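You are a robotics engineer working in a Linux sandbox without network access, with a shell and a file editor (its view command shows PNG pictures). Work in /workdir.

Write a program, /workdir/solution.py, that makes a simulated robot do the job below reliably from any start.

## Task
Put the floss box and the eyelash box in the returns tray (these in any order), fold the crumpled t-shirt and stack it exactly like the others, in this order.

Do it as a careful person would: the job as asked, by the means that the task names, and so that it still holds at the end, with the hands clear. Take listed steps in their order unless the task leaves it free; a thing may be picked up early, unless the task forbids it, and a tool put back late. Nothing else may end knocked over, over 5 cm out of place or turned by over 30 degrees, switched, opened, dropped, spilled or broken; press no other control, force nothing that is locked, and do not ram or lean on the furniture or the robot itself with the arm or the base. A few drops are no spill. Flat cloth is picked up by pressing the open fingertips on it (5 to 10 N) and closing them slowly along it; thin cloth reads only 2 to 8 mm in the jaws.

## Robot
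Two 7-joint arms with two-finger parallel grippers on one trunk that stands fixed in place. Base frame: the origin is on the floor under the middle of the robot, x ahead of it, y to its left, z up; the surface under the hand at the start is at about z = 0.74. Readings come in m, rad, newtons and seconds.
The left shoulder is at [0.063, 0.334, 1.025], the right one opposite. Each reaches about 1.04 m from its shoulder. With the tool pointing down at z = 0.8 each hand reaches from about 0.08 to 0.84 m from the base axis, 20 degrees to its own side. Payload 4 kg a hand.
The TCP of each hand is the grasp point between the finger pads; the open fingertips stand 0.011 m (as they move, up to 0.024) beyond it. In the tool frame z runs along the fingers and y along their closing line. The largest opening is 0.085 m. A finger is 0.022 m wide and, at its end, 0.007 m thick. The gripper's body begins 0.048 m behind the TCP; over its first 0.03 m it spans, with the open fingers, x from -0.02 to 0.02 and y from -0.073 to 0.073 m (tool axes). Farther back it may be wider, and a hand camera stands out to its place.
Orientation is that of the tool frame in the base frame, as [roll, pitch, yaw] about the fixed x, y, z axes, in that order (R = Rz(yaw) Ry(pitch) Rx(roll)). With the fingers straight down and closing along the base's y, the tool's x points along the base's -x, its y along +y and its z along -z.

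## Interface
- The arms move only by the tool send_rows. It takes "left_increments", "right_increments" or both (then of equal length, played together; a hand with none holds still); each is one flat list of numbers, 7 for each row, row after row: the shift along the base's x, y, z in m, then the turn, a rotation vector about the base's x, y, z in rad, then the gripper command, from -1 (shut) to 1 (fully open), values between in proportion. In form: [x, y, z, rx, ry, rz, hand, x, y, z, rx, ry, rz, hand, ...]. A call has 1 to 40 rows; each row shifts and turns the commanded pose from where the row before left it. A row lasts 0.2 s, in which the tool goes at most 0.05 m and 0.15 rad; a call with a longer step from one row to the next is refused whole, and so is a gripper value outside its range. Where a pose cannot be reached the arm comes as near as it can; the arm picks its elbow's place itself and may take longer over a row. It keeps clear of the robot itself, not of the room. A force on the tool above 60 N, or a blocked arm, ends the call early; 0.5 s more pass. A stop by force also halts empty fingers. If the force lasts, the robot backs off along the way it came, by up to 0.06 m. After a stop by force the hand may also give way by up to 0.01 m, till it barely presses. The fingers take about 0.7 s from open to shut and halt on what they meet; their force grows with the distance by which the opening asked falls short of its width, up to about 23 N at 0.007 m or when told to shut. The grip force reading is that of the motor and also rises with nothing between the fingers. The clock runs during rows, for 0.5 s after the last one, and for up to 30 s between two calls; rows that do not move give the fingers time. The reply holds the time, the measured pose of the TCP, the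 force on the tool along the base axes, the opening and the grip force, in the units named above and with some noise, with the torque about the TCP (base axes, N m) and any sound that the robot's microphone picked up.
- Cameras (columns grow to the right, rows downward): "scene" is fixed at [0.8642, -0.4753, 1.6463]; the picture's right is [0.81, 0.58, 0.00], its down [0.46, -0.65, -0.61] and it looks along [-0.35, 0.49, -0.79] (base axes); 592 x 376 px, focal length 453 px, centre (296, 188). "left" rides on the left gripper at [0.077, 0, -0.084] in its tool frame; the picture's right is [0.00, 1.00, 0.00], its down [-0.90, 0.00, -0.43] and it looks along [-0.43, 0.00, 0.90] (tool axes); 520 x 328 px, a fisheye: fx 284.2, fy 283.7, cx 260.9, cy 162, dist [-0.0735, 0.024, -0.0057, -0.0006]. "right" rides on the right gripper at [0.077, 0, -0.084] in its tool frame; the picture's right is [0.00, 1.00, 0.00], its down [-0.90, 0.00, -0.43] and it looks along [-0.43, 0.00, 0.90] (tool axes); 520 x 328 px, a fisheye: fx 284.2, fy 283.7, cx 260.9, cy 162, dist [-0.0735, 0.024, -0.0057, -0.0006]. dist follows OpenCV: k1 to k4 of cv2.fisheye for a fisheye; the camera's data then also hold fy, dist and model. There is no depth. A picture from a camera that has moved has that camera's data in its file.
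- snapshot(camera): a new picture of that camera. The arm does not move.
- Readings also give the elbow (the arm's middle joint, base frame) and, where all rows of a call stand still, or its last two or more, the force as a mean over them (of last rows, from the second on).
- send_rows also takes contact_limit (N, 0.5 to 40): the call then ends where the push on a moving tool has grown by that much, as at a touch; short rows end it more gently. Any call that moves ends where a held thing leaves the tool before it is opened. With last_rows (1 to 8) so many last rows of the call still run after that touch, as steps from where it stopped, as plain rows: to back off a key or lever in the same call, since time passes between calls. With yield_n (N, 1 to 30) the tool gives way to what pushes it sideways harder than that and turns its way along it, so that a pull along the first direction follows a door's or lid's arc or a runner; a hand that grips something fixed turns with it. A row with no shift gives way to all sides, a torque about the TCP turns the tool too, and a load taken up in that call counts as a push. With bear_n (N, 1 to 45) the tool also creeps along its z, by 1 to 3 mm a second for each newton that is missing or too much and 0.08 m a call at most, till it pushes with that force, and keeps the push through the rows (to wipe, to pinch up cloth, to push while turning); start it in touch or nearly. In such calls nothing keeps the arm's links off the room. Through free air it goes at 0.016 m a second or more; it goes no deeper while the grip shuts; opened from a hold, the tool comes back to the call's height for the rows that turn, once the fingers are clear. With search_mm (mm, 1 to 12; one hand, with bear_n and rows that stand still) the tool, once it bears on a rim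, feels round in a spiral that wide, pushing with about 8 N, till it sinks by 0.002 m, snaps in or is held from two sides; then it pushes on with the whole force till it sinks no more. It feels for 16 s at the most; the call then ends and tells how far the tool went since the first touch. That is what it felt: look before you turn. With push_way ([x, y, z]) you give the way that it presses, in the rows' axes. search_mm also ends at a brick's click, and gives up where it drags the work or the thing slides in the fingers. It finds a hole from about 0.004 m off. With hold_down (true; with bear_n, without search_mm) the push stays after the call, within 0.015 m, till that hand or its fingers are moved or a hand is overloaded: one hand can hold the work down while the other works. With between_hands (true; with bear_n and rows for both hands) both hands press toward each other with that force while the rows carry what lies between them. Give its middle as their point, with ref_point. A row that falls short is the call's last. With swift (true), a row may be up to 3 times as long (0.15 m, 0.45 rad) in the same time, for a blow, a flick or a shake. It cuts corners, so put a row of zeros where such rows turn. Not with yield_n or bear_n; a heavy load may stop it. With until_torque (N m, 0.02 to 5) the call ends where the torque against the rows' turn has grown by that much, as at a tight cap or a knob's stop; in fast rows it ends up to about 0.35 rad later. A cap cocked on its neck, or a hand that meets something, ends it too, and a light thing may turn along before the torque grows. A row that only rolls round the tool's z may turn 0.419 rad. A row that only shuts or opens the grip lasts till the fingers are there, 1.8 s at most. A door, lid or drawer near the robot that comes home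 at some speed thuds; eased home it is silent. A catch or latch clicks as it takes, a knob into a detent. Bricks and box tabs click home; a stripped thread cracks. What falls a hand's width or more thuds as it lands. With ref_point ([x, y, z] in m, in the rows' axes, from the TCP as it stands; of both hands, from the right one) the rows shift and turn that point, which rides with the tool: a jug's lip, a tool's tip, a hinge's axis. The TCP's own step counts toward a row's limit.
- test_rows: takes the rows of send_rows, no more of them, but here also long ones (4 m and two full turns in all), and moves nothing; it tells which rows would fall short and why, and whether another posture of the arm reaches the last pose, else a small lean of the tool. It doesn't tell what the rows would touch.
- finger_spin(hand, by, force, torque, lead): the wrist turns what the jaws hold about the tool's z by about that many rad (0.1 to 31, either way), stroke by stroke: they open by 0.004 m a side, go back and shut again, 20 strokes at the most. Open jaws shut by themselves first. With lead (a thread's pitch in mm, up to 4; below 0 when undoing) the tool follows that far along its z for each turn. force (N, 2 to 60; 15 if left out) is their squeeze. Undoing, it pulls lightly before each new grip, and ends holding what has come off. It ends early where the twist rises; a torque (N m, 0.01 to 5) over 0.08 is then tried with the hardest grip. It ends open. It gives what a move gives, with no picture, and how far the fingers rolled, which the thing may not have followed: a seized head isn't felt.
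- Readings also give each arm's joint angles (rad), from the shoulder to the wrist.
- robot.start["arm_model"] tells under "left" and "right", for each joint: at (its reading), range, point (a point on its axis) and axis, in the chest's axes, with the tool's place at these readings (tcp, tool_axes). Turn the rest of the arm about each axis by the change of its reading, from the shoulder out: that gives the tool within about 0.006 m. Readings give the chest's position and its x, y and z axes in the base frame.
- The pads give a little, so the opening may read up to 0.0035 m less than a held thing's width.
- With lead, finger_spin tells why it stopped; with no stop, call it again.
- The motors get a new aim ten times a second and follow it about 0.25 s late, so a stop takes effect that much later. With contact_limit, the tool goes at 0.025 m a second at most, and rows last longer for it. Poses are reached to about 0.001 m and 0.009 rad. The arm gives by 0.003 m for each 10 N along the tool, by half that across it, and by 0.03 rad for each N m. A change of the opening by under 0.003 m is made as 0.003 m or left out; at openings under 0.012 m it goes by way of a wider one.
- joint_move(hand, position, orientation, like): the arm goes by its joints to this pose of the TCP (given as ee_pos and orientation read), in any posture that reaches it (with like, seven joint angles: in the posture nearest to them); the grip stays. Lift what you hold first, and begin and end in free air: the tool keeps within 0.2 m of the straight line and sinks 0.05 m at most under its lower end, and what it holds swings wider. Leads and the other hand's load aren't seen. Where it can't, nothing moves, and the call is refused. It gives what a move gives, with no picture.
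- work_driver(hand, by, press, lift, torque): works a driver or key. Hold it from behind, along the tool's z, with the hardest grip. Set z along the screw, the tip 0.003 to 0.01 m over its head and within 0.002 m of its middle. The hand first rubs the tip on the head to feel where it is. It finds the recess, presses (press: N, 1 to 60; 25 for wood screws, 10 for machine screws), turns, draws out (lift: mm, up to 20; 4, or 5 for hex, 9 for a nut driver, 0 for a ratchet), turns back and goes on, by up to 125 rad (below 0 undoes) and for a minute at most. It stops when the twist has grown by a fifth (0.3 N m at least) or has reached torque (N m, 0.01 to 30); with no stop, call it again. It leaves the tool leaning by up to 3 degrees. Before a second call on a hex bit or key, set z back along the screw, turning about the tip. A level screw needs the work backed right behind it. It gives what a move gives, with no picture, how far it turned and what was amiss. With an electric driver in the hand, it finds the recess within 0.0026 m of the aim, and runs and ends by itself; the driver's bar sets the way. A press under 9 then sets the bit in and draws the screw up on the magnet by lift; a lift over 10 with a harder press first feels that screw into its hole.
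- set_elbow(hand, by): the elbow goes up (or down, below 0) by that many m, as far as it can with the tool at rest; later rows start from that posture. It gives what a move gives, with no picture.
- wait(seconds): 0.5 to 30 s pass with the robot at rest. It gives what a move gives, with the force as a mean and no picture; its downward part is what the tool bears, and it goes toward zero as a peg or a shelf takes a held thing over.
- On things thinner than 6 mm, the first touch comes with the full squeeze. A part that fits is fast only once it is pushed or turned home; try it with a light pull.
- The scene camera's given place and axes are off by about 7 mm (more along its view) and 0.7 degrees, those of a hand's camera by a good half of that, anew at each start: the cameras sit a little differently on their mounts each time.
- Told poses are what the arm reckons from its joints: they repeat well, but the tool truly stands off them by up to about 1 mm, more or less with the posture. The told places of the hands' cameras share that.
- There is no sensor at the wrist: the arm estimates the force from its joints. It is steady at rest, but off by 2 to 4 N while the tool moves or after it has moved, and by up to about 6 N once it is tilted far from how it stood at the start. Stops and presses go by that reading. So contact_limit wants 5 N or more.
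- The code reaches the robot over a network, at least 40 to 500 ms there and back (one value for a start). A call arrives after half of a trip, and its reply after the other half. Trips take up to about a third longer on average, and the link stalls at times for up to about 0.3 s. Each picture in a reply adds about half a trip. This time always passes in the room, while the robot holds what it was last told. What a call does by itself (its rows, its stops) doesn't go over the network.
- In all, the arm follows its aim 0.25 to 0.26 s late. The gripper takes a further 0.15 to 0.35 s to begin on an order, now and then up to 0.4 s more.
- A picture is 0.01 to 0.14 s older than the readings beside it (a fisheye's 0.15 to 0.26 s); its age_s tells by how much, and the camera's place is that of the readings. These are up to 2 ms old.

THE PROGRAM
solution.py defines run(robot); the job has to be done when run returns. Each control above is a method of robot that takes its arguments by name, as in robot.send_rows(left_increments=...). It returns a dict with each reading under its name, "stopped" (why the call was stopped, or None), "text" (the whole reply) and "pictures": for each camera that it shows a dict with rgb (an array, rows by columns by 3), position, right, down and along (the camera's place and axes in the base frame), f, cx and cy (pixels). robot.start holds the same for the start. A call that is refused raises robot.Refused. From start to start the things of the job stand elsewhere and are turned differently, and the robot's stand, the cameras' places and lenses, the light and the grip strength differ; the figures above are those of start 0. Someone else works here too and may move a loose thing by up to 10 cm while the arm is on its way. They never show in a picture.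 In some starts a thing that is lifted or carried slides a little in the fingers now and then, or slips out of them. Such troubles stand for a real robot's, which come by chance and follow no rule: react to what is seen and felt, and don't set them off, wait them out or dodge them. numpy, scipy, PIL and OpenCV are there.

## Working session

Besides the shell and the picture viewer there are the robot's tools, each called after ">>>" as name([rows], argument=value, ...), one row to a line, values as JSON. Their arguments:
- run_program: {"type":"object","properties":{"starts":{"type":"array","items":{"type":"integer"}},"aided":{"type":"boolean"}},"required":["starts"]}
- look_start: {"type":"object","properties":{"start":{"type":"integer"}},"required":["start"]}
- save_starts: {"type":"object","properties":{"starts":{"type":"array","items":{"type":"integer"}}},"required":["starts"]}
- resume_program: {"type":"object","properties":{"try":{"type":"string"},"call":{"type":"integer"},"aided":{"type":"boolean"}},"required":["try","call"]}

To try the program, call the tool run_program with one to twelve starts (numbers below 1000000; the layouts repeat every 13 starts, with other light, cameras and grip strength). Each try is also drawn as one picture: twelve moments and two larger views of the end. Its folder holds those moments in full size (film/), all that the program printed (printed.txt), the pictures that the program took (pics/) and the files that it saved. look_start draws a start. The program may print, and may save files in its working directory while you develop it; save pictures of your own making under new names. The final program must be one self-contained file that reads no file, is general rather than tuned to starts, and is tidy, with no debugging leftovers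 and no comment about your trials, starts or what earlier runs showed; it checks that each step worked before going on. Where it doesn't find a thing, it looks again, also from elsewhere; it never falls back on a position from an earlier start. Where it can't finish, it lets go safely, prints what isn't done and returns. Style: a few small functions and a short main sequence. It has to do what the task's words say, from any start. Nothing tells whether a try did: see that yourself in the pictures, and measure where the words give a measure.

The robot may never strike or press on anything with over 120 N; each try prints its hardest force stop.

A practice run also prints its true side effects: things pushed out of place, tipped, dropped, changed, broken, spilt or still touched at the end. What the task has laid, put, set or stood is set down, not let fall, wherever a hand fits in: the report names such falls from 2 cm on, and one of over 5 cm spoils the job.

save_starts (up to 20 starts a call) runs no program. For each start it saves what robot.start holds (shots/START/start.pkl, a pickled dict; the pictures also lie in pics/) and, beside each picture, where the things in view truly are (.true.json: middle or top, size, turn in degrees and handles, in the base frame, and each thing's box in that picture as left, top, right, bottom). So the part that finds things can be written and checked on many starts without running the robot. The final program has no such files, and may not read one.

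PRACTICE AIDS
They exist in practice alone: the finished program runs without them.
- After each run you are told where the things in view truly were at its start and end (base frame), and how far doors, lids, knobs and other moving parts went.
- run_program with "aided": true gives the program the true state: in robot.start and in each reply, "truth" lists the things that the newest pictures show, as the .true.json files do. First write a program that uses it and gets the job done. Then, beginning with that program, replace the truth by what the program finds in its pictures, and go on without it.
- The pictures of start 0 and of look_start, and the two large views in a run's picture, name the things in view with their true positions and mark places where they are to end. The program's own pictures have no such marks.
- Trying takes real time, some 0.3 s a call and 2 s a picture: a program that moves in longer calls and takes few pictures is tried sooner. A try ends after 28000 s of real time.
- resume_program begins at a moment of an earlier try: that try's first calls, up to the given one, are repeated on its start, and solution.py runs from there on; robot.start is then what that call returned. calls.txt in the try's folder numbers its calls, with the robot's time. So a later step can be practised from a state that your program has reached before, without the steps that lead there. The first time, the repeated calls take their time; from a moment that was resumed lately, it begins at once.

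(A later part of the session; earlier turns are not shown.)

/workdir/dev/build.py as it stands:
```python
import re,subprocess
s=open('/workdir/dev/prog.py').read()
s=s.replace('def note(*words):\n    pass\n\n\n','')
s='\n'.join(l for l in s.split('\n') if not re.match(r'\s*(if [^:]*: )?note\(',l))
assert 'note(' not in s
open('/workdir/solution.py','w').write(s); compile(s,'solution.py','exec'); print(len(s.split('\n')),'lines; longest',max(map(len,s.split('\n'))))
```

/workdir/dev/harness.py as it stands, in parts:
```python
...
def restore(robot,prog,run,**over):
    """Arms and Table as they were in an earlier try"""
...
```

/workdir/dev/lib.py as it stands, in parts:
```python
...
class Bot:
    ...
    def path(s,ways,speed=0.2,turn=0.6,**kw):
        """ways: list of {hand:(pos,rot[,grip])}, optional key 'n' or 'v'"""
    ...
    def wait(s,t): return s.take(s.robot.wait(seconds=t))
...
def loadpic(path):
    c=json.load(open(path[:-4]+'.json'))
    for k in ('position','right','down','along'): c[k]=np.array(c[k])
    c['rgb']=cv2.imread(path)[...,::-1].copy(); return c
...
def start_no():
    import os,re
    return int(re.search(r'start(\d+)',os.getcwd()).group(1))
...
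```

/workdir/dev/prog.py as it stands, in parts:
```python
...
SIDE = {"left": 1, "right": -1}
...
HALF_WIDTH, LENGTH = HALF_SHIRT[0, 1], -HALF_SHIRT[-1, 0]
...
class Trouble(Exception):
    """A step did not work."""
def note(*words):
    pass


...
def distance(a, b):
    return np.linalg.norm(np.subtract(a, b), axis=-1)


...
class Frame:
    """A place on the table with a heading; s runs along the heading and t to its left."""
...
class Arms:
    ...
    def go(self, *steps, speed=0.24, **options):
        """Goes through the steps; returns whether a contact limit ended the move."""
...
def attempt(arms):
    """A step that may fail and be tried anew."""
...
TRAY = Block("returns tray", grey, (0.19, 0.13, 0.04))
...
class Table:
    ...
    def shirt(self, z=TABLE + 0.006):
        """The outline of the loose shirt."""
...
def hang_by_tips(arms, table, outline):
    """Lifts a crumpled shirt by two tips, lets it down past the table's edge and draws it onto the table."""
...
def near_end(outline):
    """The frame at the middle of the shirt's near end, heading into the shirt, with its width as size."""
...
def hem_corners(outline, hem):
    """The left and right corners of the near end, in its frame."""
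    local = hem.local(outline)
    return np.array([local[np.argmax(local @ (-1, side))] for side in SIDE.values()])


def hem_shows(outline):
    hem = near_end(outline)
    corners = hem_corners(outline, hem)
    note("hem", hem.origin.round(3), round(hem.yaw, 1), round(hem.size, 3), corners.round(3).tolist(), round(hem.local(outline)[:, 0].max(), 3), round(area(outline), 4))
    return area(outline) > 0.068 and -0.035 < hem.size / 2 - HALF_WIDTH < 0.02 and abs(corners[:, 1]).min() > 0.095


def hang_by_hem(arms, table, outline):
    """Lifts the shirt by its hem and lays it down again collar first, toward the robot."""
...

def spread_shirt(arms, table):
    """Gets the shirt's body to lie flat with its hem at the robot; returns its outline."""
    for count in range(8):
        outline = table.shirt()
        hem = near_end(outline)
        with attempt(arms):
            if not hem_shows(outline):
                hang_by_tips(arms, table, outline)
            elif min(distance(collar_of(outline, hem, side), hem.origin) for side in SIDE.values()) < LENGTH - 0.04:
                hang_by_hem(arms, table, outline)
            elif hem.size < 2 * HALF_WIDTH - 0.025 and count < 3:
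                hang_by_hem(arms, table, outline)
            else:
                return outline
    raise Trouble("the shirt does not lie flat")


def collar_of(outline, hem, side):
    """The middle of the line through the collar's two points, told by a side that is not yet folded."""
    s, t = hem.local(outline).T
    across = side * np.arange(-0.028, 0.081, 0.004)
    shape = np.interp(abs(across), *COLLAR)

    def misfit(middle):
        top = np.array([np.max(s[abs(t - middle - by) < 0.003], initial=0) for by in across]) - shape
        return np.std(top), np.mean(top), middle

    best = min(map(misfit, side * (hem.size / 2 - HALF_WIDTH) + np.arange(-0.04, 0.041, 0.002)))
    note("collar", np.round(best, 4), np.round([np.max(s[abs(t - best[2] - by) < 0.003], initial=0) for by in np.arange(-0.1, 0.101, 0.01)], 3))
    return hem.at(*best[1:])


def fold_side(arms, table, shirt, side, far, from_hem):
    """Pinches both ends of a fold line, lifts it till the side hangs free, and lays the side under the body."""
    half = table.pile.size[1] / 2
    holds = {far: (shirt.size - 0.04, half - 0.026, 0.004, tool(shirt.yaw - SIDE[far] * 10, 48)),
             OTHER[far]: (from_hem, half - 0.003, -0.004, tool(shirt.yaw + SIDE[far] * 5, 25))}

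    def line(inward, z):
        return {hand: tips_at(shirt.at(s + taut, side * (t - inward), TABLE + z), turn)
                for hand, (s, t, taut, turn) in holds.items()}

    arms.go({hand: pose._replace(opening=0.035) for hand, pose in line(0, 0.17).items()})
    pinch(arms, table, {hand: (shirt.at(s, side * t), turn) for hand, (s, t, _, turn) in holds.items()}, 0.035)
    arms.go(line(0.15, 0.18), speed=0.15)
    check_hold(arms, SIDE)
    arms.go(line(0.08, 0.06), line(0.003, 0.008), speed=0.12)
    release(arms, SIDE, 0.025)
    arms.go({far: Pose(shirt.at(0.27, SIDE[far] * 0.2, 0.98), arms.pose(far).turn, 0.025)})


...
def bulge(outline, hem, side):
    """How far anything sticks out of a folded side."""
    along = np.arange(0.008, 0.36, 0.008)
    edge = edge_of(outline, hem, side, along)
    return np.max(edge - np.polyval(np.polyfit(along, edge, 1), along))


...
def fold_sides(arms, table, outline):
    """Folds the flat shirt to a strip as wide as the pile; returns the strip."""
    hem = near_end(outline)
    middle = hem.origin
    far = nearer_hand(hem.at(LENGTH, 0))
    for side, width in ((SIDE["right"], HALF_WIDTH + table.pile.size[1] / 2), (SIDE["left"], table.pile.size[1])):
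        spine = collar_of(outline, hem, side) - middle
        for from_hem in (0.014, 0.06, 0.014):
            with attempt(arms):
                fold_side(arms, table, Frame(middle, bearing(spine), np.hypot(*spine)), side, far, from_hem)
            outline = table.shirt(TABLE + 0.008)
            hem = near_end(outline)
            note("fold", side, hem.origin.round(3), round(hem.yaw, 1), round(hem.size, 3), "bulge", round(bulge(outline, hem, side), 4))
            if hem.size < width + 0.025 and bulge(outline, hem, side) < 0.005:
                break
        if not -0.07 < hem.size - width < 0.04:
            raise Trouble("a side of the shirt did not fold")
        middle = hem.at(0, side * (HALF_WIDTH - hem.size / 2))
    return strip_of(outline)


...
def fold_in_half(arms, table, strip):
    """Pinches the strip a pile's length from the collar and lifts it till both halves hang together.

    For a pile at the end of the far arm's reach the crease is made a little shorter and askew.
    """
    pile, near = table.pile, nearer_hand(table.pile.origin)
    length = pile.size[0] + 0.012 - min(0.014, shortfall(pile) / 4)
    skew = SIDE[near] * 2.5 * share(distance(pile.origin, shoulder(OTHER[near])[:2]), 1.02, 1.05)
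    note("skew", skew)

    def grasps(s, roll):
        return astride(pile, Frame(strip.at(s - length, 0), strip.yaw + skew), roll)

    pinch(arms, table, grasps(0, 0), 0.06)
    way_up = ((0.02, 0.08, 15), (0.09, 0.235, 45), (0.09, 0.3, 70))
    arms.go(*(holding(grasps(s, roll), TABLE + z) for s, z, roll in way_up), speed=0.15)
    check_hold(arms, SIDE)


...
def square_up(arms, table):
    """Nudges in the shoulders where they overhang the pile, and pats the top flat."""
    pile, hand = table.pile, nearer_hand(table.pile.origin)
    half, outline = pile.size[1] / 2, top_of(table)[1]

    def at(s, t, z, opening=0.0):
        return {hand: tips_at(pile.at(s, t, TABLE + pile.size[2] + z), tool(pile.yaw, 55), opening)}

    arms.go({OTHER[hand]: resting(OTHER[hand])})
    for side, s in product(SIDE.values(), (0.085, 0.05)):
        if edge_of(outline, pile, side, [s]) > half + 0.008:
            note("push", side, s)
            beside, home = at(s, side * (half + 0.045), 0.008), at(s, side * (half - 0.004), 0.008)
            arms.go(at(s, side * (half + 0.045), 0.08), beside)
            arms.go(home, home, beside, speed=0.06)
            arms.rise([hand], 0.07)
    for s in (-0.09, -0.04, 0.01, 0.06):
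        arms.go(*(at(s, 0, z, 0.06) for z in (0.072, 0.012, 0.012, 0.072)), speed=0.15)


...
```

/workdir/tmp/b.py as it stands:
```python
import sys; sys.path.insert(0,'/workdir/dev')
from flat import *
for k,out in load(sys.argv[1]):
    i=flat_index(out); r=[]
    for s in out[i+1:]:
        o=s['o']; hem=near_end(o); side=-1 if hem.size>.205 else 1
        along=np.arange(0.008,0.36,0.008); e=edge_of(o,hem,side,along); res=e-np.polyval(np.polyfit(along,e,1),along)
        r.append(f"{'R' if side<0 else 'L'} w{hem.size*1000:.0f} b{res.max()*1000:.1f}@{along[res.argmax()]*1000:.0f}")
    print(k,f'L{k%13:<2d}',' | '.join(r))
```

```bash
cd /workdir && cp dev/prog.py dev/prog_v11.py && python3 dev/build.py && cmp solution.py dev/sol_053.py && python3 - <<'E'
s=open('dev/prog.py').read()
print(s[s.index('def spread_shirt'):s.index('def collar_of')])
print([l for l in s.split('\n') if 'note' in l])
E
sed -n 74,80p runs/050_start632/calls.txt
```

```text
968 lines; longest 119
def spread_shirt(arms, table):
    """Gets the shirt's body to lie flat with its hem at the robot; returns its outline."""
    for count in range(8):
        outline = table.shirt()
        hem = near_end(outline)
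        with attempt(arms):
            if not hem_shows(outline):
                hang_by_tips(arms, table, outline)
            elif min(distance(collar_of(outline, hem, side), hem.origin) for side in SIDE.values()) < LENGTH - 0.04:
                hang_by_hem(arms, table, outline)
            elif hem.size < 2 * HALF_WIDTH - 0.025 and count < 3:
                hang_by_hem(arms, table, outline)
            else:
                return outline
    raise Trouble("the shirt does not lie flat")



['def note(*words):', '            note("short", {hand: (pose.position.round(3), self.pose(hand).position.round(3), self.state[hand + "_joint angles"]) for hand, pose in goal.items()})', '        if len(taken) > 1: note("retaken", hand, [round(whiteness(p), 3) for p in taken], self.good)', '    note("fit", block.name, round(fit, 2), GRID[cell].round(3), wrap(yaw, 180))', '                note("pile", pile.origin.round(3), round(pile.yaw, 1), pile.size.round(3), round(z, 4), np.round(ends, 3))', '    note("felt", touched, round(TABLE + pile.size[2] + error, 4), arms.state[hand + "_ft_force"])', '        note("table", self.edge, self.edge + 0.004, self.middle)', '                note("outline", views, found[0])', '    note("off", off)', '    note("box", arms.width(hand), arms.state[hand + "_finger_force"])', '        note("missed", empty)', '    note("snap")', '    note("hold", {hand: (arms.width(hand), arms.state[hand + "_ft_force"], arms.state[hand + "_finger_force"]) for hand in hands})', '    note("hang", half_spans, widest)', '    note("tip", hand, inset, round(wish), twist, lean)', '    note("tips", np.round(tips, 3).tolist(), ahead, {hand: (g[0].round(3), g[1].as_euler("xyz", True).round()) for hand, g in grasps.items()})', '    note("hem", hem.origin.round(3), round(hem.yaw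, 1), round(hem.size, 3), corners.round(3).tolist(), round(hem.local(outline)[:, 0].max(), 3), round(area(outline), 4))', '    note("collar", np.round(best, 4), np.round([np.max(s[abs(t - best[2] - by) < 0.003], initial=0) for by in np.arange(-0.1, 0.101, 0.01)], 3))', '    note("strip", strip.origin.round(3), round(strip.yaw, 1), rough.size.round(3), (left + right)[::3].round(3), round(area(outline) / np.prod(rough.size), 2))', '            note("fold", side, hem.origin.round(3), round(hem.yaw, 1), round(hem.size, 3), "bulge", round(bulge(outline, hem, side), 4))', '    note("skew", skew)', '    note("lay", round(ahead, 3), round(swing, 3))', '    note("top", table, colours, found[0])', '            note("push", side, s)', '    note("print", np.nanmean(orange(colours)[pile.gap(GRID) < 0]))']
74 135.1 s send_rows
75 137.2 s send_rows
76 138.3 s send_rows
77 141.3 s send_rows
78 141.4 s snapshot
79 141.7 s snapshot
80 144.0 s send_rows
```

```bash
cd /workdir && python3 - <<'E'
s=open('dev/prog.py').read()
def rep(a,b):
    global s
    assert s.count(a)==1,a
    s=s.replace(a,b)
a=s.index('def spread_shirt'); b=s.index('def collar_of')
s=s[:a]+'''def lies_long(outline):
    hem = near_end(outline)
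    return min(distance(collar_of(outline, hem, side), hem.origin) for side in SIDE.values()) > LENGTH - 0.04


def hem_gathered(outline):
    """Whether the hem's corners are drawn in, as when its lower layer is turned up."""
    slack = 0.04 if lies_long(outline) else 0.025
    return distance(*hem_corners(outline, near_end(outline))) < 2 * HALF_WIDTH - slack


def spread_shirt(arms, table):
    """Gets the shirt's body to lie flat with its hem at the robot; returns its outline."""
    for count in range(8):
        outline = table.shirt()
        with attempt(arms):
            if not hem_shows(outline) or (count < 4 and hem_gathered(outline)):
                hang_by_tips(arms, table, outline)
            elif not lies_long(outline):
                hang_by_hem(arms, table, outline)
            else:
                return outline
    raise Trouble("the shirt does not lie flat")


'''+s[b:]
rep('bulge(outline, hem, side) < 0.005','bulge(outline, hem, side) < 0.008')
rep('(from_hem, half - 0.003, -0.004,','(from_hem, half - 0.006 - side * 0.003, -0.004,')
rep('SIDE[near] * 2.5 * share','SIDE[near] * 2 * share')
rep('(0.085, 0.05)):','(0.085, 0.05, 0.015)):')
rep('"""Nudges in the shoulders where they overhang','"""Nudges in the sides where they overhang')
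open('dev/prog.py','w').write(s)
E
python3 dev/build.py && cp solution.py dev/sol_new.py && diff dev/sol_053.py solution.py
cat > solution.py <<'E'
import sys,glob; sys.path.insert(0,'/workdir/dev')
import prog,harness
from lib import loadpic
def run(robot):
    k=harness.start_no(); d=[x for x in sorted(glob.glob(f'/workdir/runs/0*_start{k}'))][0]
    def entry(spy):
        spy.start=dict(robot.start); spy.start.update(robot.wait(seconds=0.5))
        spy.start['pictures']={h:loadpic(sorted(glob.glob(f'{d}/pics/*_{h}.png'))[0]) for h in prog.SIDE}
        prog.run(spy)
    harness.go(robot,prog,entry)
E
ls runs/050_start632/pics | head -4; ls runs/054_start847/pics | head -4
```

```text
976 lines; longest 119
746a747,757
> def lies_long(outline):
>     hem = near_end(outline)
>     return min(distance(collar_of(outline, hem, side), hem.origin) for side in SIDE.values()) > LENGTH - 0.04
> 
> 
> def hem_gathered(outline):
>     """Whether the hem's corners are drawn in, as when its lower layer is turned up."""
>     slack = 0.04 if lies_long(outline) else 0.025
>     return distance(*hem_corners(outline, near_end(outline))) < 2 * HALF_WIDTH - slack
> 
> 
751d761
<         hem = near_end(outline)
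753c763
<             if not hem_shows(outline):
---
>             if not hem_shows(outline) or (count < 4 and hem_gathered(outline)):
755,757c765
<             elif min(distance(collar_of(outline, hem, side), hem.origin) for side in SIDE.values()) < LENGTH - 0.04:
<                 hang_by_hem(arms, table, outline)
<             elif hem.size < 2 * HALF_WIDTH - 0.025 and count < 3:
---
>             elif not lies_long(outline):
782c790
<              OTHER[far]: (from_hem, half - 0.003, -0.004, tool(shirt.yaw + SIDE[far] * 5, 25))}
---
>              OTHER[far]: (from_hem, half - 0.006 - side * 0.003, -0.004, tool(shirt.yaw + SIDE[far] * 5, 25))}
832c840
<             if hem.size < width + 0.025 and bulge(outline, hem, side) < 0.005:
---
>             if hem.size < width + 0.025 and bulge(outline, hem, side) < 0.008:
876c884
<     skew = SIDE[near] * 2.5 * share(distance(pile.origin, shoulder(OTHER[near])[:2]), 1.02, 1.05)
---
>     skew = SIDE[near] * 2 * share(distance(pile.origin, shoulder(OTHER[near])[:2]), 1.02, 1.05)
913c921
<     """Nudges in the shoulders where they overhang the pile, and pats the top flat."""
---
>     """Nudges in the sides where they overhang the pile, and pats the top flat."""
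921c929
<     for side, s in product(SIDE.values(), (0.085, 0.05)):
---
>     for side, s in product(SIDE.values(), (0.085, 0.05, 0.015)):
000_left.json
000_left.png
000_right.json
000_right.png
000_left.json
000_left.png
000_right.json
000_right.png
```

>>> resume_program(try="054_start847", call=79, aided=true)

```text
start 847: the program ran to its end; ended at 174 s after 37 calls; force stops 0; side effects: none; picture: runs/055_start847/film.png
truly, at the start (base frame, m): floss box middle [0.573, 0.348, 0.752], turned 25.0 degrees; returns top [0.758, 0.358, 0.744], turned -56.0 degrees; eyelash box middle [0.572, -0.317, 0.75], turned -167.0 degrees; pink t-shirt middle [0.672, 0.094, 0.752], its own corners (two of the hem, then the upper outer ends) [[0.812, 0.171, 0.763], [0.619, 0.092, 0.771], [0.637, -0.148, 0.741], [0.544, 0.169, 0.753]], the middle of its top edge [0.728, 0.088, 0.742], 42% lying open
truly, at the end (base frame, m): floss box middle [0.792, 0.38, 0.756], turned 124.0 degrees; returns top [0.758, 0.358, 0.744], turned -56.0 degrees; eyelash box middle [0.728, 0.338, 0.754], turned -146.0 degrees; pink t-shirt middle [0.78, 0.045, 0.751], its own corners (two of the hem, then the upper outer ends) [[0.601, 0.162, 0.742], [0.63, -0.076, 0.742], [0.798, -0.161, 0.785], [0.799, 0.264, 0.758]], the middle of its top edge [0.79, 0.035, 0.746], 58% lying open; folded pink t-shirt middle [0.849, -0.242, 0.792], turned -80.0 degrees; folded pink t-shirt middle [0.849, -0.237, 0.771], turned -79.0 degrees; returns tray middle [0.758, 0.358, 0.76], turned -56.0 degrees; folded pink t-shirt middle [0.857, -0.242, 0.75], turned -81.0 degrees
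Not done: eyelash box into the tray, floss box into the tray, t-shirt folded and stacked (the pile is not to be seen)
```

```bash
cd /workdir && cat > solution.py <<'E'
import sys,glob; sys.path.insert(0,'/workdir/dev')
import prog,harness,exp,re
from prog import *
def run(robot):
    k=harness.start_no()
    def entry(spy):
        arms,t=exp.restore(spy,{847:'054',632:'050'}[k])
        t.places={TRAY:Frame(*{847:((.758,.358),-56),632:((.719,.387),-89)}[k],TRAY.size)}
        if k==632: t.edge,_,t.middle=[float(x) for x in re.search(r'\] table (.*)',open('/workdir/runs/050_start632/log.txt').read()).group(1).split()]
        prog.note('middle',t.middle)
        prog.spread_shirt(arms,t)
    harness.go(robot,prog,entry)
E
grep -E "\] (fit|table|pile)" runs/055_start847/log.txt | cut -c1-120
```

```text
[14 146s] fit returns tray 0.67 [0.754 0.354] 34.0
[14 146s] fit floss box 0.58 [0.568 0.346] -60.0
[14 146s] fit eyelash box 0.65 [0.734 0.338] -56.0
```

>>> resume_program(try="054_start847", call=79, aided=true)

```text
start 847: the program ran to its end; ended at 181 s after 26 calls; force stops 0; side effects: none; picture: runs/056_start847/film.png
truly, at the start (base frame, m): floss box middle [0.573, 0.348, 0.752], turned 25.0 degrees; returns top [0.758, 0.358, 0.744], turned -56.0 degrees; eyelash box middle [0.572, -0.317, 0.75], turned -167.0 degrees; pink t-shirt middle [0.672, 0.094, 0.752], its own corners (two of the hem, then the upper outer ends) [[0.812, 0.171, 0.763], [0.619, 0.092, 0.771], [0.637, -0.148, 0.741], [0.544, 0.169, 0.753]], the middle of its top edge [0.728, 0.088, 0.742], 42% lying open
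truly, at the end (base frame, m): floss box middle [0.792, 0.38, 0.756], turned 124.0 degrees; returns top [0.758, 0.358, 0.744], turned -56.0 degrees; eyelash box middle [0.728, 0.338, 0.754], turned -146.0 degrees; pink t-shirt middle [0.724, 0.077, 0.745], its own corners (two of the hem, then the upper outer ends) [[0.495, 0.238, 0.742], [0.501, -0.073, 0.752], [0.799, -0.099, 0.741], [0.813, 0.267, 0.745]], the middle of its top edge [0.924, 0.078, 0.742], 93% lying open; returns tray middle [0.758, 0.358, 0.76], turned -56.0 degrees; folded pink t-shirt middle [0.849, -0.242, 0.792], turned -80.0 degrees; folded pink t-shirt middle [0.849, -0.237, 0.771], turned -79.0 degrees; folded pink t-shirt middle [0.857, -0.242, 0.75], turned -81.0 degrees
```

```bash
cd /workdir; d=$(ls -d runs/*_start847 | tail -1); grep -vE "\] (! |collar)" $d/log.txt | cut -c1-260
```

```text
[0 0s] P None
[1 136s] middle 0.07885
[4 138s] top00 own [[0.601, 0.162, 0.742], [0.63, -0.076, 0.742], [0.798, -0.161, 0.785], [0.799, 0.264, 0.758]] neck [0.79, 0.035, 0.746] open 0.58 TOP 0.79
[4 138s] hem [0.605 0.037] 2.2 0.307 [[-0.002, 0.142], [0.002, -0.129]] 0.265 0.0834
 0.254 0.255 0.257 0.257 0.258 0.258 0.258 0.259 0.259]
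 0.26  0.26  0.26  0.261 0.259 0.26  0.26  0.258 0.257]
[4 138s] tip left 0.036 -68 20 12
[4 138s] tip right 0.036 18 -60 45
[4 138s] tips [[0.838, 0.264], [0.806, -0.13]] -12.643273413616697 {'left': (array([0.813, 0.239]), array([180., -12., -48.])), 'right': (array([ 0.84 , -0.119]), array([180., -45., -42.]))}
[7 145s] hold {'left': (0.0036, [1.0, 1.6, 8.0], 21.6), 'right': (0.0099, [-1.6, 1.4, 10.2], 20.5)}
[9 151s] hang (0.17, 0.22) 0.17975354418350684
[9 151s] hold {'left': (0.0036, [0.0, -2.5, 0.6], 21.8), 'right': (0.0096, [-0.1, 5.5, -1.0], 19.2)}
[15 160s] top01 own [[0.601, 0.179, 0.742], [0.57, -0.146, 0.746], [0.788, -0.191, 0.803], [0.801, 0.233, 0.754]] neck [0.752, -0.001, 0.746] open 0.56 TOP 0.82
[15 160s] hem [0.587 0.019] -6.1 0.323 [[0.004, 0.161], [0.002, -0.161]] 0.254 0.0803
 0.246 0.247 0.248 0.249 0.25  0.25  0.25  0.25  0.25 ]
 0.239 0.24  0.241 0.242 0.243 0.244 0.245 0.246 0.247]
 0.246 0.247 0.248 0.249 0.25  0.25  0.25  0.25  0.25 ]
 0.239 0.24  0.241 0.242 0.243 0.244 0.245 0.246 0.247]
[18 165s] hold {'left': (0.0023, [-0.4, 0.8, 3.6], 21.8), 'right': (0.0023, [-0.1, 2.0, 4.4], 21.5)}
[20 172s] hang (0.14900931650062985, 0.14500000000000002) 0.14500000000000002
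[20 172s] hold {'left': (0.0023, [-1.5, 1.8, 0.3], 22.1), 'right': (0.0023, [0.1, 1.1, 2.4], 21.9)}
[26 181s] top02 own [[0.495, 0.238, 0.742], [0.501, -0.073, 0.752], [0.799, -0.099, 0.741], [0.813, 0.267, 0.745]] neck [0.924, 0.078, 0.742] open 0.93 TOP 0.779
[26 181s] hem [0.498 0.077] 0.0 0.318 [[-0.002, 0.159], [-0.002, -0.149]] 0.44 0.1386
 0.428 0.43  0.432 0.438 0.438 0.428 0.424 0.42  0.416]
 0.428 0.43  0.434 0.438 0.434 0.426 0.422 0.418 0.414]
 0.428 0.43  0.432 0.438 0.438 0.428 0.424 0.42  0.416]
 0.428 0.43  0.434 0.438 0.434 0.426 0.422 0.418 0.414]
[26 181s] end real 298 {'name': 'pink t-shirt', 'centre': [0.724, 0.077, 0.745], 'corners': [[0.843, 0.26, 0.753], [0.495, 0.238, 0.742], [0.496, -0.07, 0.743], [0.864, -0.102, 0.75]], 'top_z': 0.779, 'own_corners': [[0.495, 0.238, 0.742], [0.501, -0.073, 0.75
```

```bash
cd /workdir && python3 dev/build.py && cmp solution.py dev/sol_new.py && cp solution.py dev/sol_057.py && grep -nE "open\(|note\(|import " solution.py; python3 -m pyflakes solution.py 2>&1 | head
```

```text
976 lines; longest 119
6:from collections import namedtuple
7:from contextlib import contextmanager, suppress
8:from functools import partial
9:from itertools import combinations, permutations, product
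11:import cv2
12:import numpy as np
13:from scipy.spatial.transform import Rotation
python3.13: No module named pyflakes
```

>>> run_program(starts=[856,857,858,859,860,861,862,863,864,865,866,867], aided=false)

```text
start 856: the program ran to its end; ended at 285 s after 149 calls; force stops 0; side effects: none; picture: runs/057_start856/film.png
truly, at the start (base frame, m): floss box middle [0.565, 0.236, 0.752], turned 15.0 degrees; returns top [0.745, 0.4, 0.744], turned -109.0 degrees; eyelash box middle [0.614, -0.287, 0.75], turned -179.0 degrees; pink t-shirt middle [0.701, 0.024, 0.752], its own corners (two of the hem, then the upper outer ends) [[0.836, 0.109, 0.762], [0.648, 0.019, 0.771], [0.68, -0.219, 0.741], [0.568, 0.092, 0.753]], the middle of its top edge [0.757, 0.022, 0.742], 42% lying open; returns tray middle [0.745, 0.4, 0.76], turned -109.0 degrees; folded pink t-shirt middle [0.807, -0.368, 0.792], turned -95.0 degrees; folded pink t-shirt middle [0.806, -0.371, 0.771], turned -93.0 degrees; folded pink t-shirt middle [0.811, -0.379, 0.75], turned -96.0 degrees
truly, at the end (base frame, m): floss box middle [0.781, 0.389, 0.756], turned 70.0 degrees; returns top [0.745, 0.4, 0.744], turned -109.0 degrees; eyelash box middle [0.706, 0.415, 0.754], turned -20.0 degrees; pink t-shirt middle [0.8, -0.371, 0.816], its own corners (two of the hem, then the upper outer ends) [[0.87, -0.323, 0.804], [0.871, -0.402, 0.807], [0.857, -0.364, 0.809], [0.879, -0.402, 0.805]], the middle of its top edge [0.915, -0.374, 0.804], 28% lying open; folded pink t-shirt middle [0.807, -0.368, 0.792], turned -95.0 degrees; folded pink t-shirt middle [0.806, -0.371, 0.771], turned -94.0 degrees; folded pink t-shirt middle [0.811, -0.379, 0.75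], turned -96.0 degrees; returns tray middle [0.745, 0.4, 0.76], turned -109.0 degrees

start 857: the program ran to its end; ended at 278 s after 137 calls; force stops 0; side effects: none; picture: runs/057_start857/film.png
truly, at the start (base frame, m): floss box middle [0.604, 0.231, 0.752], turned -15.0 degrees; returns top [0.728, 0.4, 0.744], turned -92.0 degrees; eyelash box middle [0.571, -0.399, 0.75], turned 153.0 degrees; pink t-shirt middle [0.658, 0.046, 0.752], its own corners (two of the hem, then the upper outer ends) [[0.799, 0.119, 0.763], [0.604, 0.045, 0.771], [0.617, -0.196, 0.741], [0.532, 0.124, 0.753]], the middle of its top edge [0.713, 0.039, 0.742], 42% lying open; returns tray middle [0.728, 0.4, 0.76], turned -92.0 degrees
truly, at the end (base frame, m): floss box middle [0.768, 0.397, 0.756], turned 88.0 degrees; returns top [0.728, 0.4, 0.744], turned -92.0 degrees; eyelash box middle [0.686, 0.398, 0.754], turned 178.0 degrees; pink t-shirt middle [0.808, -0.334, 0.817], its own corners (two of the hem, then the upper outer ends) [[0.913, -0.333, 0.804], [0.854, -0.391, 0.806], [0.865, -0.331, 0.811], [0.822, -0.405, 0.818]], the middle of its top edge [0.913, -0.385, 0.804], 26% lying open; folded pink t-shirt middle [0.83, -0.346, 0.792], turned -122.0 degrees; folded pink t-shirt middle [0.826, -0.341, 0.771], turned -120.0 degrees; folded pink t-shirt middle [0.828, -0.349, 0.75], turned -123.0 degrees; returns tray middle [0.728, 0.4, 0.76], turned -92.0 degrees

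start 858: the program ran to its end; ended at 247 s after 131 calls; force stops 0; side effects: none; picture: runs/057_start858/film.png
truly, at the start (base frame, m): floss box middle [0.592, 0.32, 0.752], turned 15.0 degrees; returns top [0.767, 0.358, 0.744], turned -89.0 degrees; eyelash box middle [0.583, -0.277, 0.75], turned -165.0 degrees; pink t-shirt middle [0.746, 0.118, 0.752], its own corners (two of the hem, then the upper outer ends) [[0.893, 0.18, 0.762], [0.693, 0.121, 0.771], [0.688, -0.119, 0.741], [0.626, 0.206, 0.753]], the middle of its top edge [0.801, 0.107, 0.742], 42% lying open
truly, at the end (base frame, m): floss box middle [0.806, 0.359, 0.756], turned 90.0 degrees; returns top [0.767, 0.358, 0.744], turned -89.0 degrees; eyelash box middle [0.728, 0.358, 0.754], turned -179.0 degrees; pink t-shirt middle [0.815, -0.27, 0.816], its own corners (two of the hem, then the upper outer ends) [[0.899, -0.271, 0.809], [0.873, -0.335, 0.808], [0.852, -0.273, 0.824], [0.864, -0.32, 0.819]], the middle of its top edge [0.919, -0.31, 0.804], 27% lying open; folded pink t-shirt middle [0.824, -0.273, 0.792], turned -111.0 degrees; folded pink t-shirt middle [0.821, -0.273, 0.771], turned -110.0 degrees; folded pink t-shirt middle [0.825, -0.278, 0.75], turned -112.0 degrees; returns tray middle [0.767, 0.358, 0.76], turned -89.0 degrees

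start 859: the program ran to its end; ended at 282 s after 140 calls; force stops 0; side effects: none; picture: runs/057_start859/film.png
truly, at the start (base frame, m): floss box middle [0.56, 0.291, 0.752], turned -7.0 degrees; returns top [0.754, 0.329, 0.744], turned -75.0 degrees; eyelash box middle [0.607, -0.238, 0.75], turned 172.0 degrees; pink t-shirt middle [0.715, 0.03, 0.752], its own corners (two of the hem, then the upper outer ends) [[0.812, 0.156, 0.763], [0.667, 0.007, 0.771], [0.78, -0.206, 0.741], [0.568, 0.048, 0.753]], the middle of its top edge [0.769, 0.047, 0.742], 42% lying open; folded pink t-shirt middle [0.821, -0.352, 0.792], turned -107.0 degrees; folded pink t-shirt middle [0.819, -0.355, 0.771], turned -106.0 degrees; returns tray middle [0.754, 0.329, 0.76], turned -75.0 degrees
truly, at the end (base frame, m): floss box middle [0.793, 0.341, 0.756], turned 105.0 degrees; returns top [0.754, 0.329, 0.744], turned -75.0 degrees; eyelash box middle [0.716, 0.321, 0.754], turned -165.0 degrees; pink t-shirt middle [0.814, -0.35, 0.816], its own corners (two of the hem, then the upper outer ends) [[0.899, -0.327, 0.804], [0.881, -0.377, 0.808], [0.874, -0.335, 0.816], [0.862, -0.413, 0.824]], the middle of its top edge [0.921, -0.368, 0.804], 27% lying open; folded pink t-shirt middle [0.821, -0.352, 0.792], turned -107.0 degrees; folded pink t-shirt middle [0.819, -0.355, 0.771], turned -106.0 degrees; folded pink t-shirt middle [0.823, -0.36, 0.75], turned -108.0 degrees; returns tray middle [0.754, 0.329, 0.76], turned -75.0 degrees

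start 860: the program ran to its end; ended at 277 s after 143 calls; force stops 0; side effects: none; picture: runs/057_start860/film.png
truly, at the start (base frame, m): floss box middle [0.573, 0.348, 0.752], turned 25.0 degrees; returns top [0.758, 0.358, 0.744], turned -56.0 degrees; eyelash box middle [0.572, -0.317, 0.75], turned -167.0 degrees; pink t-shirt middle [0.672, 0.094, 0.752], its own corners (two of the hem, then the upper outer ends) [[0.812, 0.171, 0.763], [0.619, 0.092, 0.771], [0.637, -0.148, 0.741], [0.544, 0.169, 0.753]], the middle of its top edge [0.728, 0.088, 0.742], 42% lying open; returns tray middle [0.758, 0.358, 0.76], turned -56.0 degrees
truly, at the end (base frame, m): floss box middle [0.792, 0.382, 0.756], turned 124.0 degrees; returns top [0.758, 0.358, 0.744], turned -56.0 degrees; eyelash box middle [0.725, 0.339, 0.754], turned -146.0 degrees; pink t-shirt middle [0.842, -0.243, 0.816], its own corners (two of the hem, then the upper outer ends) [[0.908, -0.183, 0.804], [0.907, -0.253, 0.804], [0.9, -0.252, 0.822], [0.883, -0.247, 0.82]], the middle of its top edge [0.947, -0.213, 0.804], 27% lying open; folded pink t-shirt middle [0.849, -0.242, 0.792], turned -80.0 degrees; folded pink t-shirt middle [0.849, -0.237, 0.771], turned -79.0 degrees; folded pink t-shirt middle [0.857, -0.242, 0.75], turned -81.0 degrees; returns tray middle [0.758, 0.358, 0.76], turned -56.0 degrees

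start 861: the program ran to its end; ended at 419 s after 181 calls; force stops 0; side effects: none; picture: runs/057_start861/film.png
truly, at the start (base frame, m): floss box middle [0.562, 0.297, 0.752], turned -5.0 degrees; returns top [0.746, 0.31, 0.744], turned -76.0 degrees; eyelash box middle [0.604, -0.387, 0.75], turned -173.0 degrees; pink t-shirt middle [0.701, 0.046, 0.752], its own corners (two of the hem, then the upper outer ends) [[0.856, 0.083, 0.762], [0.649, 0.058, 0.771], [0.603, -0.178, 0.741], [0.597, 0.153, 0.753]], the middle of its top edge [0.753, 0.026, 0.742], 42% lying open; returns tray middle [0.746, 0.31, 0.76], turned -76.0 degrees
truly, at the end (base frame, m): floss box middle [0.786, 0.319, 0.756], turned 104.0 degrees; returns top [0.746, 0.31, 0.744], turned -76.0 degrees; eyelash box middle [0.709, 0.3, 0.754], turned -166.0 degrees; pink t-shirt middle [0.864, -0.252, 0.816], its own corners (two of the hem, then the upper outer ends) [[0.957, -0.248, 0.812], [0.917, -0.33, 0.808], [0.897, -0.283, 0.831], [0.902, -0.263, 0.808]], the middle of its top edge [0.964, -0.272, 0.809], 27% lying open; folded pink t-shirt middle [0.872, -0.254, 0.792], turned -107.0 degrees; folded pink t-shirt middle [0.869, -0.257, 0.771], turned -106.0 degrees; folded pink t-shirt middle [0.873, -0.262, 0.75], turned -108.0 degrees; returns tray middle [0.746, 0.31, 0.76], turned -76.0 degrees

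start 862: the program ran to its end; ended at 321 s after 171 calls; force stops 0; side effects: none; picture: runs/057_start862/film.png
truly, at the start (base frame, m): floss box middle [0.588, 0.247, 0.752], turned -18.0 degrees; returns top [0.753, 0.304, 0.744], turned -64.0 degrees; eyelash box middle [0.616, -0.31, 0.75], turned 159.0 degrees; pink t-shirt middle [0.743, 0.032, 0.752], its own corners (two of the hem, then the upper outer ends) [[0.894, 0.083, 0.762], [0.69, 0.04, 0.771], [0.666, -0.2, 0.741], [0.63, 0.129, 0.753]], the middle of its top edge [0.797, 0.017, 0.742], 42% lying open; returns tray middle [0.753, 0.304, 0.76], turned -64.0 degrees
truly, at the end (base frame, m): floss box middle [0.786, 0.325, 0.756], turned 116.0 degrees; returns top [0.753, 0.304, 0.744], turned -64.0 degrees; eyelash box middle [0.717, 0.289, 0.754], turned -155.0 degrees; pink t-shirt middle [0.849, -0.408, 0.816], its own corners (two of the hem, then the upper outer ends) [[0.904, -0.309, 0.804], [0.925, -0.453, 0.804], [0.906, -0.37, 0.812], [0.918, -0.417, 0.822]], the middle of its top edge [0.94, -0.376, 0.804], 26% lying open; folded pink t-shirt middle [0.856, -0.404, 0.792], turned -79.0 degrees; folded pink t-shirt middle [0.856, -0.399, 0.771], turned -78.0 degrees; folded pink t-shirt middle [0.864, -0.403, 0.75], turned -81.0 degrees; returns tray middle [0.753, 0.304, 0.76], turned -64.0 degrees

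start 863: the program ran to its end; ended at 294 s after 135 calls; force stops 0; side effects: none; picture: runs/057_start863/film.png
truly, at the start (base frame, m): floss box middle [0.583, 0.322, 0.752], turned -11.0 degrees; returns top [0.747, 0.352, 0.744], turned -57.0 degrees; eyelash box middle [0.573, -0.231, 0.75], turned -143.0 degrees; pink t-shirt middle [0.677, 0.02, 0.752], its own corners (two of the hem, then the upper outer ends) [[0.791, 0.131, 0.763], [0.626, 0.004, 0.771], [0.708, -0.222, 0.741], [0.533, 0.058, 0.753]], the middle of its top edge [0.732, 0.03, 0.742], 42% lying open; returns tray middle [0.747, 0.352, 0.76], turned -57.0 degrees
truly, at the end (base frame, m): floss box middle [0.783, 0.376, 0.756], turned 123.0 degrees; returns top [0.747, 0.352, 0.744], turned -57.0 degrees; eyelash box middle [0.718, 0.334, 0.754], turned -146.0 degrees; pink t-shirt middle [0.801, -0.354, 0.816], its own corners (two of the hem, then the upper outer ends) [[0.901, -0.296, 0.81], [0.894, -0.382, 0.804], [0.817, -0.375, 0.817], [0.811, -0.381, 0.824]], the middle of its top edge [0.909, -0.352, 0.804], 25% lying open; folded pink t-shirt middle [0.808, -0.348, 0.792], turned -87.0 degrees; folded pink t-shirt middle [0.809, -0.345, 0.771], turned -86.0 degrees; folded pink t-shirt middle [0.816, -0.352, 0.75], turned -89.0 degrees; returns tray middle [0.747, 0.352, 0.76], turned -57.0 degrees

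start 864: the program ran to its end; ended at 237 s after 131 calls; force stops 0; side effects: none; picture: runs/057_start864/film.png
truly, at the start (base frame, m): floss box middle [0.574, 0.383, 0.752], turned -17.0 degrees; returns top [0.742, 0.448, 0.744], turned -115.0 degrees; eyelash box middle [0.598, -0.225, 0.75], turned 175.0 degrees; pink t-shirt middle [0.707, 0.141, 0.752], its own corners (two of the hem, then the upper outer ends) [[0.858, 0.189, 0.762], [0.654, 0.148, 0.771], [0.628, -0.091, 0.741], [0.595, 0.238, 0.753]], the middle of its top edge [0.761, 0.125, 0.742], 42% lying open; returns tray middle [0.742, 0.448, 0.76], turned -115.0 degrees
truly, at the end (base frame, m): floss box middle [0.78, 0.434, 0.756], turned 66.0 degrees; returns top [0.742, 0.448, 0.744], turned -115.0 degrees; eyelash box middle [0.706, 0.467, 0.754], turned -24.0 degrees; pink t-shirt middle [0.795, -0.288, 0.816], its own corners (two of the hem, then the upper outer ends) [[0.874, -0.24, 0.804], [0.868, -0.346, 0.81], [0.829, -0.271, 0.807], [0.865, -0.318, 0.816]], the middle of its top edge [0.898, -0.306, 0.804], 28% lying open; folded pink t-shirt middle [0.801, -0.289, 0.792], turned -98.0 degrees; folded pink t-shirt middle [0.8, -0.294, 0.771], turned -97.0 degrees; folded pink t-shirt middle [0.805, -0.303, 0.75], turned -99.0 degrees; returns tray middle [0.742, 0.448, 0.76], turned -115.0 degrees

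start 865: the program ran to its end; ended at 323 s after 165 calls; force stops 0; side effects: none; picture: runs/057_start865/film.png
truly, at the start (base frame, m): floss box middle [0.569, 0.292, 0.752], turned -9.0 degrees; returns top [0.726, 0.322, 0.744], turned -91.0 degrees; eyelash box middle [0.625, -0.354, 0.75], turned -159.0 degrees; pink t-shirt middle [0.698, 0.085, 0.752], its own corners (two of the hem, then the upper outer ends) [[0.841, 0.155, 0.763], [0.645, 0.086, 0.771], [0.652, -0.155, 0.741], [0.574, 0.167, 0.753]], the middle of its top edge [0.754, 0.077, 0.742], 42% lying open; returns tray middle [0.726, 0.322, 0.76], turned -91.0 degrees
truly, at the end (base frame, m): floss box middle [0.765, 0.326, 0.756], turned 90.0 degrees; returns top [0.726, 0.322, 0.744], turned -91.0 degrees; eyelash box middle [0.688, 0.33, 0.754], turned -179.0 degrees; pink t-shirt middle [0.811, -0.31, 0.816], its own corners (two of the hem, then the upper outer ends) [[0.903, -0.257, 0.804], [0.893, -0.323, 0.806], [0.862, -0.352, 0.828], [0.856, -0.34, 0.82]], the middle of its top edge [0.902, -0.293, 0.804], 26% lying open; folded pink t-shirt middle [0.821, -0.309, 0.792], turned -88.0 degrees; folded pink t-shirt middle [0.822, -0.308, 0.771], turned -87.0 degrees; folded pink t-shirt middle [0.827, -0.315, 0.75], turned -90.0 degrees; returns tray middle [0.726, 0.322, 0.76], turned -91.0 degrees
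Trying again: the floss box is not in the fingers

start 866: the program ran to its end; ended at 259 s after 144 calls; force stops 0; side effects: none; picture: runs/057_start866/film.png
truly, at the start (base frame, m): floss box middle [0.552, 0.221, 0.752], turned -20.0 degrees; returns top [0.719, 0.387, 0.744], turned -89.0 degrees; eyelash box middle [0.6, -0.345, 0.75], turned -172.0 degrees; pink t-shirt middle [0.77, 0.035, 0.752], its own corners (two of the hem, then the upper outer ends) [[0.924, 0.075, 0.763], [0.717, 0.046, 0.771], [0.677, -0.191, 0.741], [0.664, 0.14, 0.753]], the middle of its top edge [0.822, 0.016, 0.742], 42% lying open; returns tray middle [0.719, 0.387, 0.76], turned -89.0 degrees; folded pink t-shirt middle [0.865, -0.284, 0.792], turned -112.0 degrees; folded pink t-shirt middle [0.862, -0.283, 0.771], turned -111.0 degrees
truly, at the end (base frame, m): floss box middle [0.759, 0.388, 0.756], turned 90.0 degrees; returns top [0.719, 0.387, 0.744], turned -89.0 degrees; eyelash box middle [0.683, 0.391, 0.754], turned -180.0 degrees; pink t-shirt middle [0.85, -0.281, 0.817], its own corners (two of the hem, then the upper outer ends) [[0.936, -0.263, 0.804], [0.916, -0.327, 0.812], [0.916, -0.267, 0.813], [0.876, -0.342, 0.822]], the middle of its top edge [0.954, -0.312, 0.804], 26% lying open; folded pink t-shirt middle [0.865, -0.284, 0.792], turned -112.0 degrees; folded pink t-shirt middle [0.862, -0.283, 0.771], turned -111.0 degrees; folded pink t-shirt middle [0.866, -0.289, 0.75], turned -113.0 degrees; returns tray middle [0.719, 0.387, 0.76], turned -89.0 degrees

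start 867: the program ran to its end; ended at 288 s after 127 calls; force stops 0; side effects: none; picture: runs/057_start867/film.png
truly, at the start (base frame, m): floss box middle [0.563, 0.392, 0.752], turned 8.0 degrees; returns top [0.753, 0.48, 0.744], turned -81.0 degrees; eyelash box middle [0.567, -0.233, 0.75], turned 164.0 degrees; pink t-shirt middle [0.652, 0.161, 0.752], its own corners (two of the hem, then the upper outer ends) [[0.773, 0.264, 0.763], [0.6, 0.148, 0.771], [0.666, -0.083, 0.741], [0.511, 0.209, 0.753]], the middle of its top edge [0.708, 0.166, 0.742], 41% lying open; returns tray middle [0.753, 0.48, 0.76], turned -81.0 degrees
truly, at the end (base frame, m): floss box middle [0.795, 0.488, 0.756], turned 99.0 degrees; returns top [0.753, 0.48, 0.744], turned -81.0 degrees; eyelash box middle [0.717, 0.476, 0.754], turned -171.0 degrees; pink t-shirt middle [0.839, -0.285, 0.819], its own corners (two of the hem, then the upper outer ends) [[0.864, -0.233, 0.816], [0.904, -0.248, 0.805], [0.914, -0.249, 0.812], [0.882, -0.268, 0.828]], the middle of its top edge [0.932, -0.221, 0.804], 26% lying open; folded pink t-shirt middle [0.845, -0.267, 0.792], turned -56.0 degrees; folded pink t-shirt middle [0.843, -0.272, 0.771], turned -55.0 degrees; folded pink t-shirt middle [0.852, -0.274, 0.75], turned -57.0 degrees; returns tray middle [0.753, 0.48, 0.76], turned -81.0 degrees
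```

```bash
cd /workdir && cat >> dev/necks.txt <<'E'
856 0.915 -0.374
857 0.913 -0.385
858 0.919 -0.31
859 0.921 -0.368
860 0.947 -0.213
861 0.964 -0.272
862 0.94 -0.376
863 0.909 -0.352
864 0.898 -0.306
865 0.902 -0.293
866 0.954 -0.312
867 0.932 -0.221
E
python3 dev/judge.py 057; python3 tmp/b.py 057
```

```text
856 L11 r size 233x202 (+4,+13) edges collar +3 fold +0 left +5 right +8 neck 108,3 off own middle 5 hull 0.87 out [11, 5] W fold/mid/shoulder [155, 181, 199]
857 L12 r size 230x184 (+1,-5) edges collar -8 fold +10 left -2 right -4 neck 92,11 off own middle 10 hull 0.92 out [6, 6] W fold/mid/shoulder [161, 173, 179]
858 L0  r size 228x191 (-1,+2) edges collar -4 fold +3 left +7 right -5 neck 102,-0 off own middle -6 hull 0.91 out [10, 4] W fold/mid/shoulder [162, 176, 190]
859 L1  r size 231x195 (+2,+6) edges collar -2 fold +4 left +8 right -2 neck 100,14 off own middle 9 hull 0.89 out [11, 5] W fold/mid/shoulder [158, 180, 193]
860 L2  r size 230x189 (+1,-0) edges collar -4 fold +5 left +5 right -5 neck 102,12 off own middle 7 hull 0.90 out [12, 5] W fold/mid/shoulder [157, 173, 183]
861 L3  r size 222x193 (-7,+4) edges collar -6 fold -0 left +6 right -2 neck 94,9 off own middle 5 hull 0.91 out [7, 6] W fold/mid/shoulder [161, 178, 191]
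862 L4  r size 216x196 (-13,+7) edges collar -16 fold +3 left -0 right +8 neck 88,11 off own middle 15 hull 0.89 out [9, 5] W fold/mid/shoulder [157, 180, 196]
863 L5  r size 222x191 (-7,+2) edges collar +4 fold -11 left +1 right +2 neck 101,-9 off own middle -9 hull 0.90 out [11, 10] W fold/mid/shoulder [156, 169, 189]
864 L6  r size 225x195 (-4,+6) edges collar -5 fold +1 left +7 right -0 neck 98,-3 off own middle -7 hull 0.92 out [8, 3] W fold/mid/shoulder [166, 184, 195]
865 L7  r size 217x194 (-12,+5) edges collar -14 fold +1 left +6 right -1 neck 82,14 off own middle 11 hull 0.90 out [8, 7] W fold/mid/shoulder [156, 178, 192]
866 L8  r size 225x190 (-4,+1) edges collar -11 fold +7 left -2 right +4 neck 93,7 off own middle 10 hull 0.90 out [6, 9] W fold/mid/shoulder [160, 174, 187]
867 L9  r size 224x185 (-5,-4) edges collar -13 fold +9 left -5 right +1 neck 98,-11 off own middle -7 hull 0.91 out [3, 6] W fold/mid/shoulder [170, 177, 182]
856 L11 R w248 b1.8@232 | L w166 b2.9@168
857 L12 R w246 b2.7@344 | L w158 b3.5@184
858 L0  R w239 b3.1@208 | L w164 b1.7@216
859 L1  R w242 b2.2@208 | L w158 b2.2@160
860 L2  R w242 b1.5@208 | L w160 b2.1@184
861 L3  R w228 b6.6@24 | L w158 b3.0@184
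862 L4  R w240 b8.7@32 | R w229 b14.4@16 | R w232 b6.1@32 | L w170 b2.6@144
863 L5  R w240 b2.9@160 | L w155 b2.7@112
864 L6  R w238 b6.5@24 | L w168 b4.1@160
865 L7  R w239 b1.9@64 | L w156 b2.5@192
866 L8  R w246 b1.7@248 | L w164 b7.6@344
867 L9  R w232 b2.4@216 | L w160 b5.4@232
```

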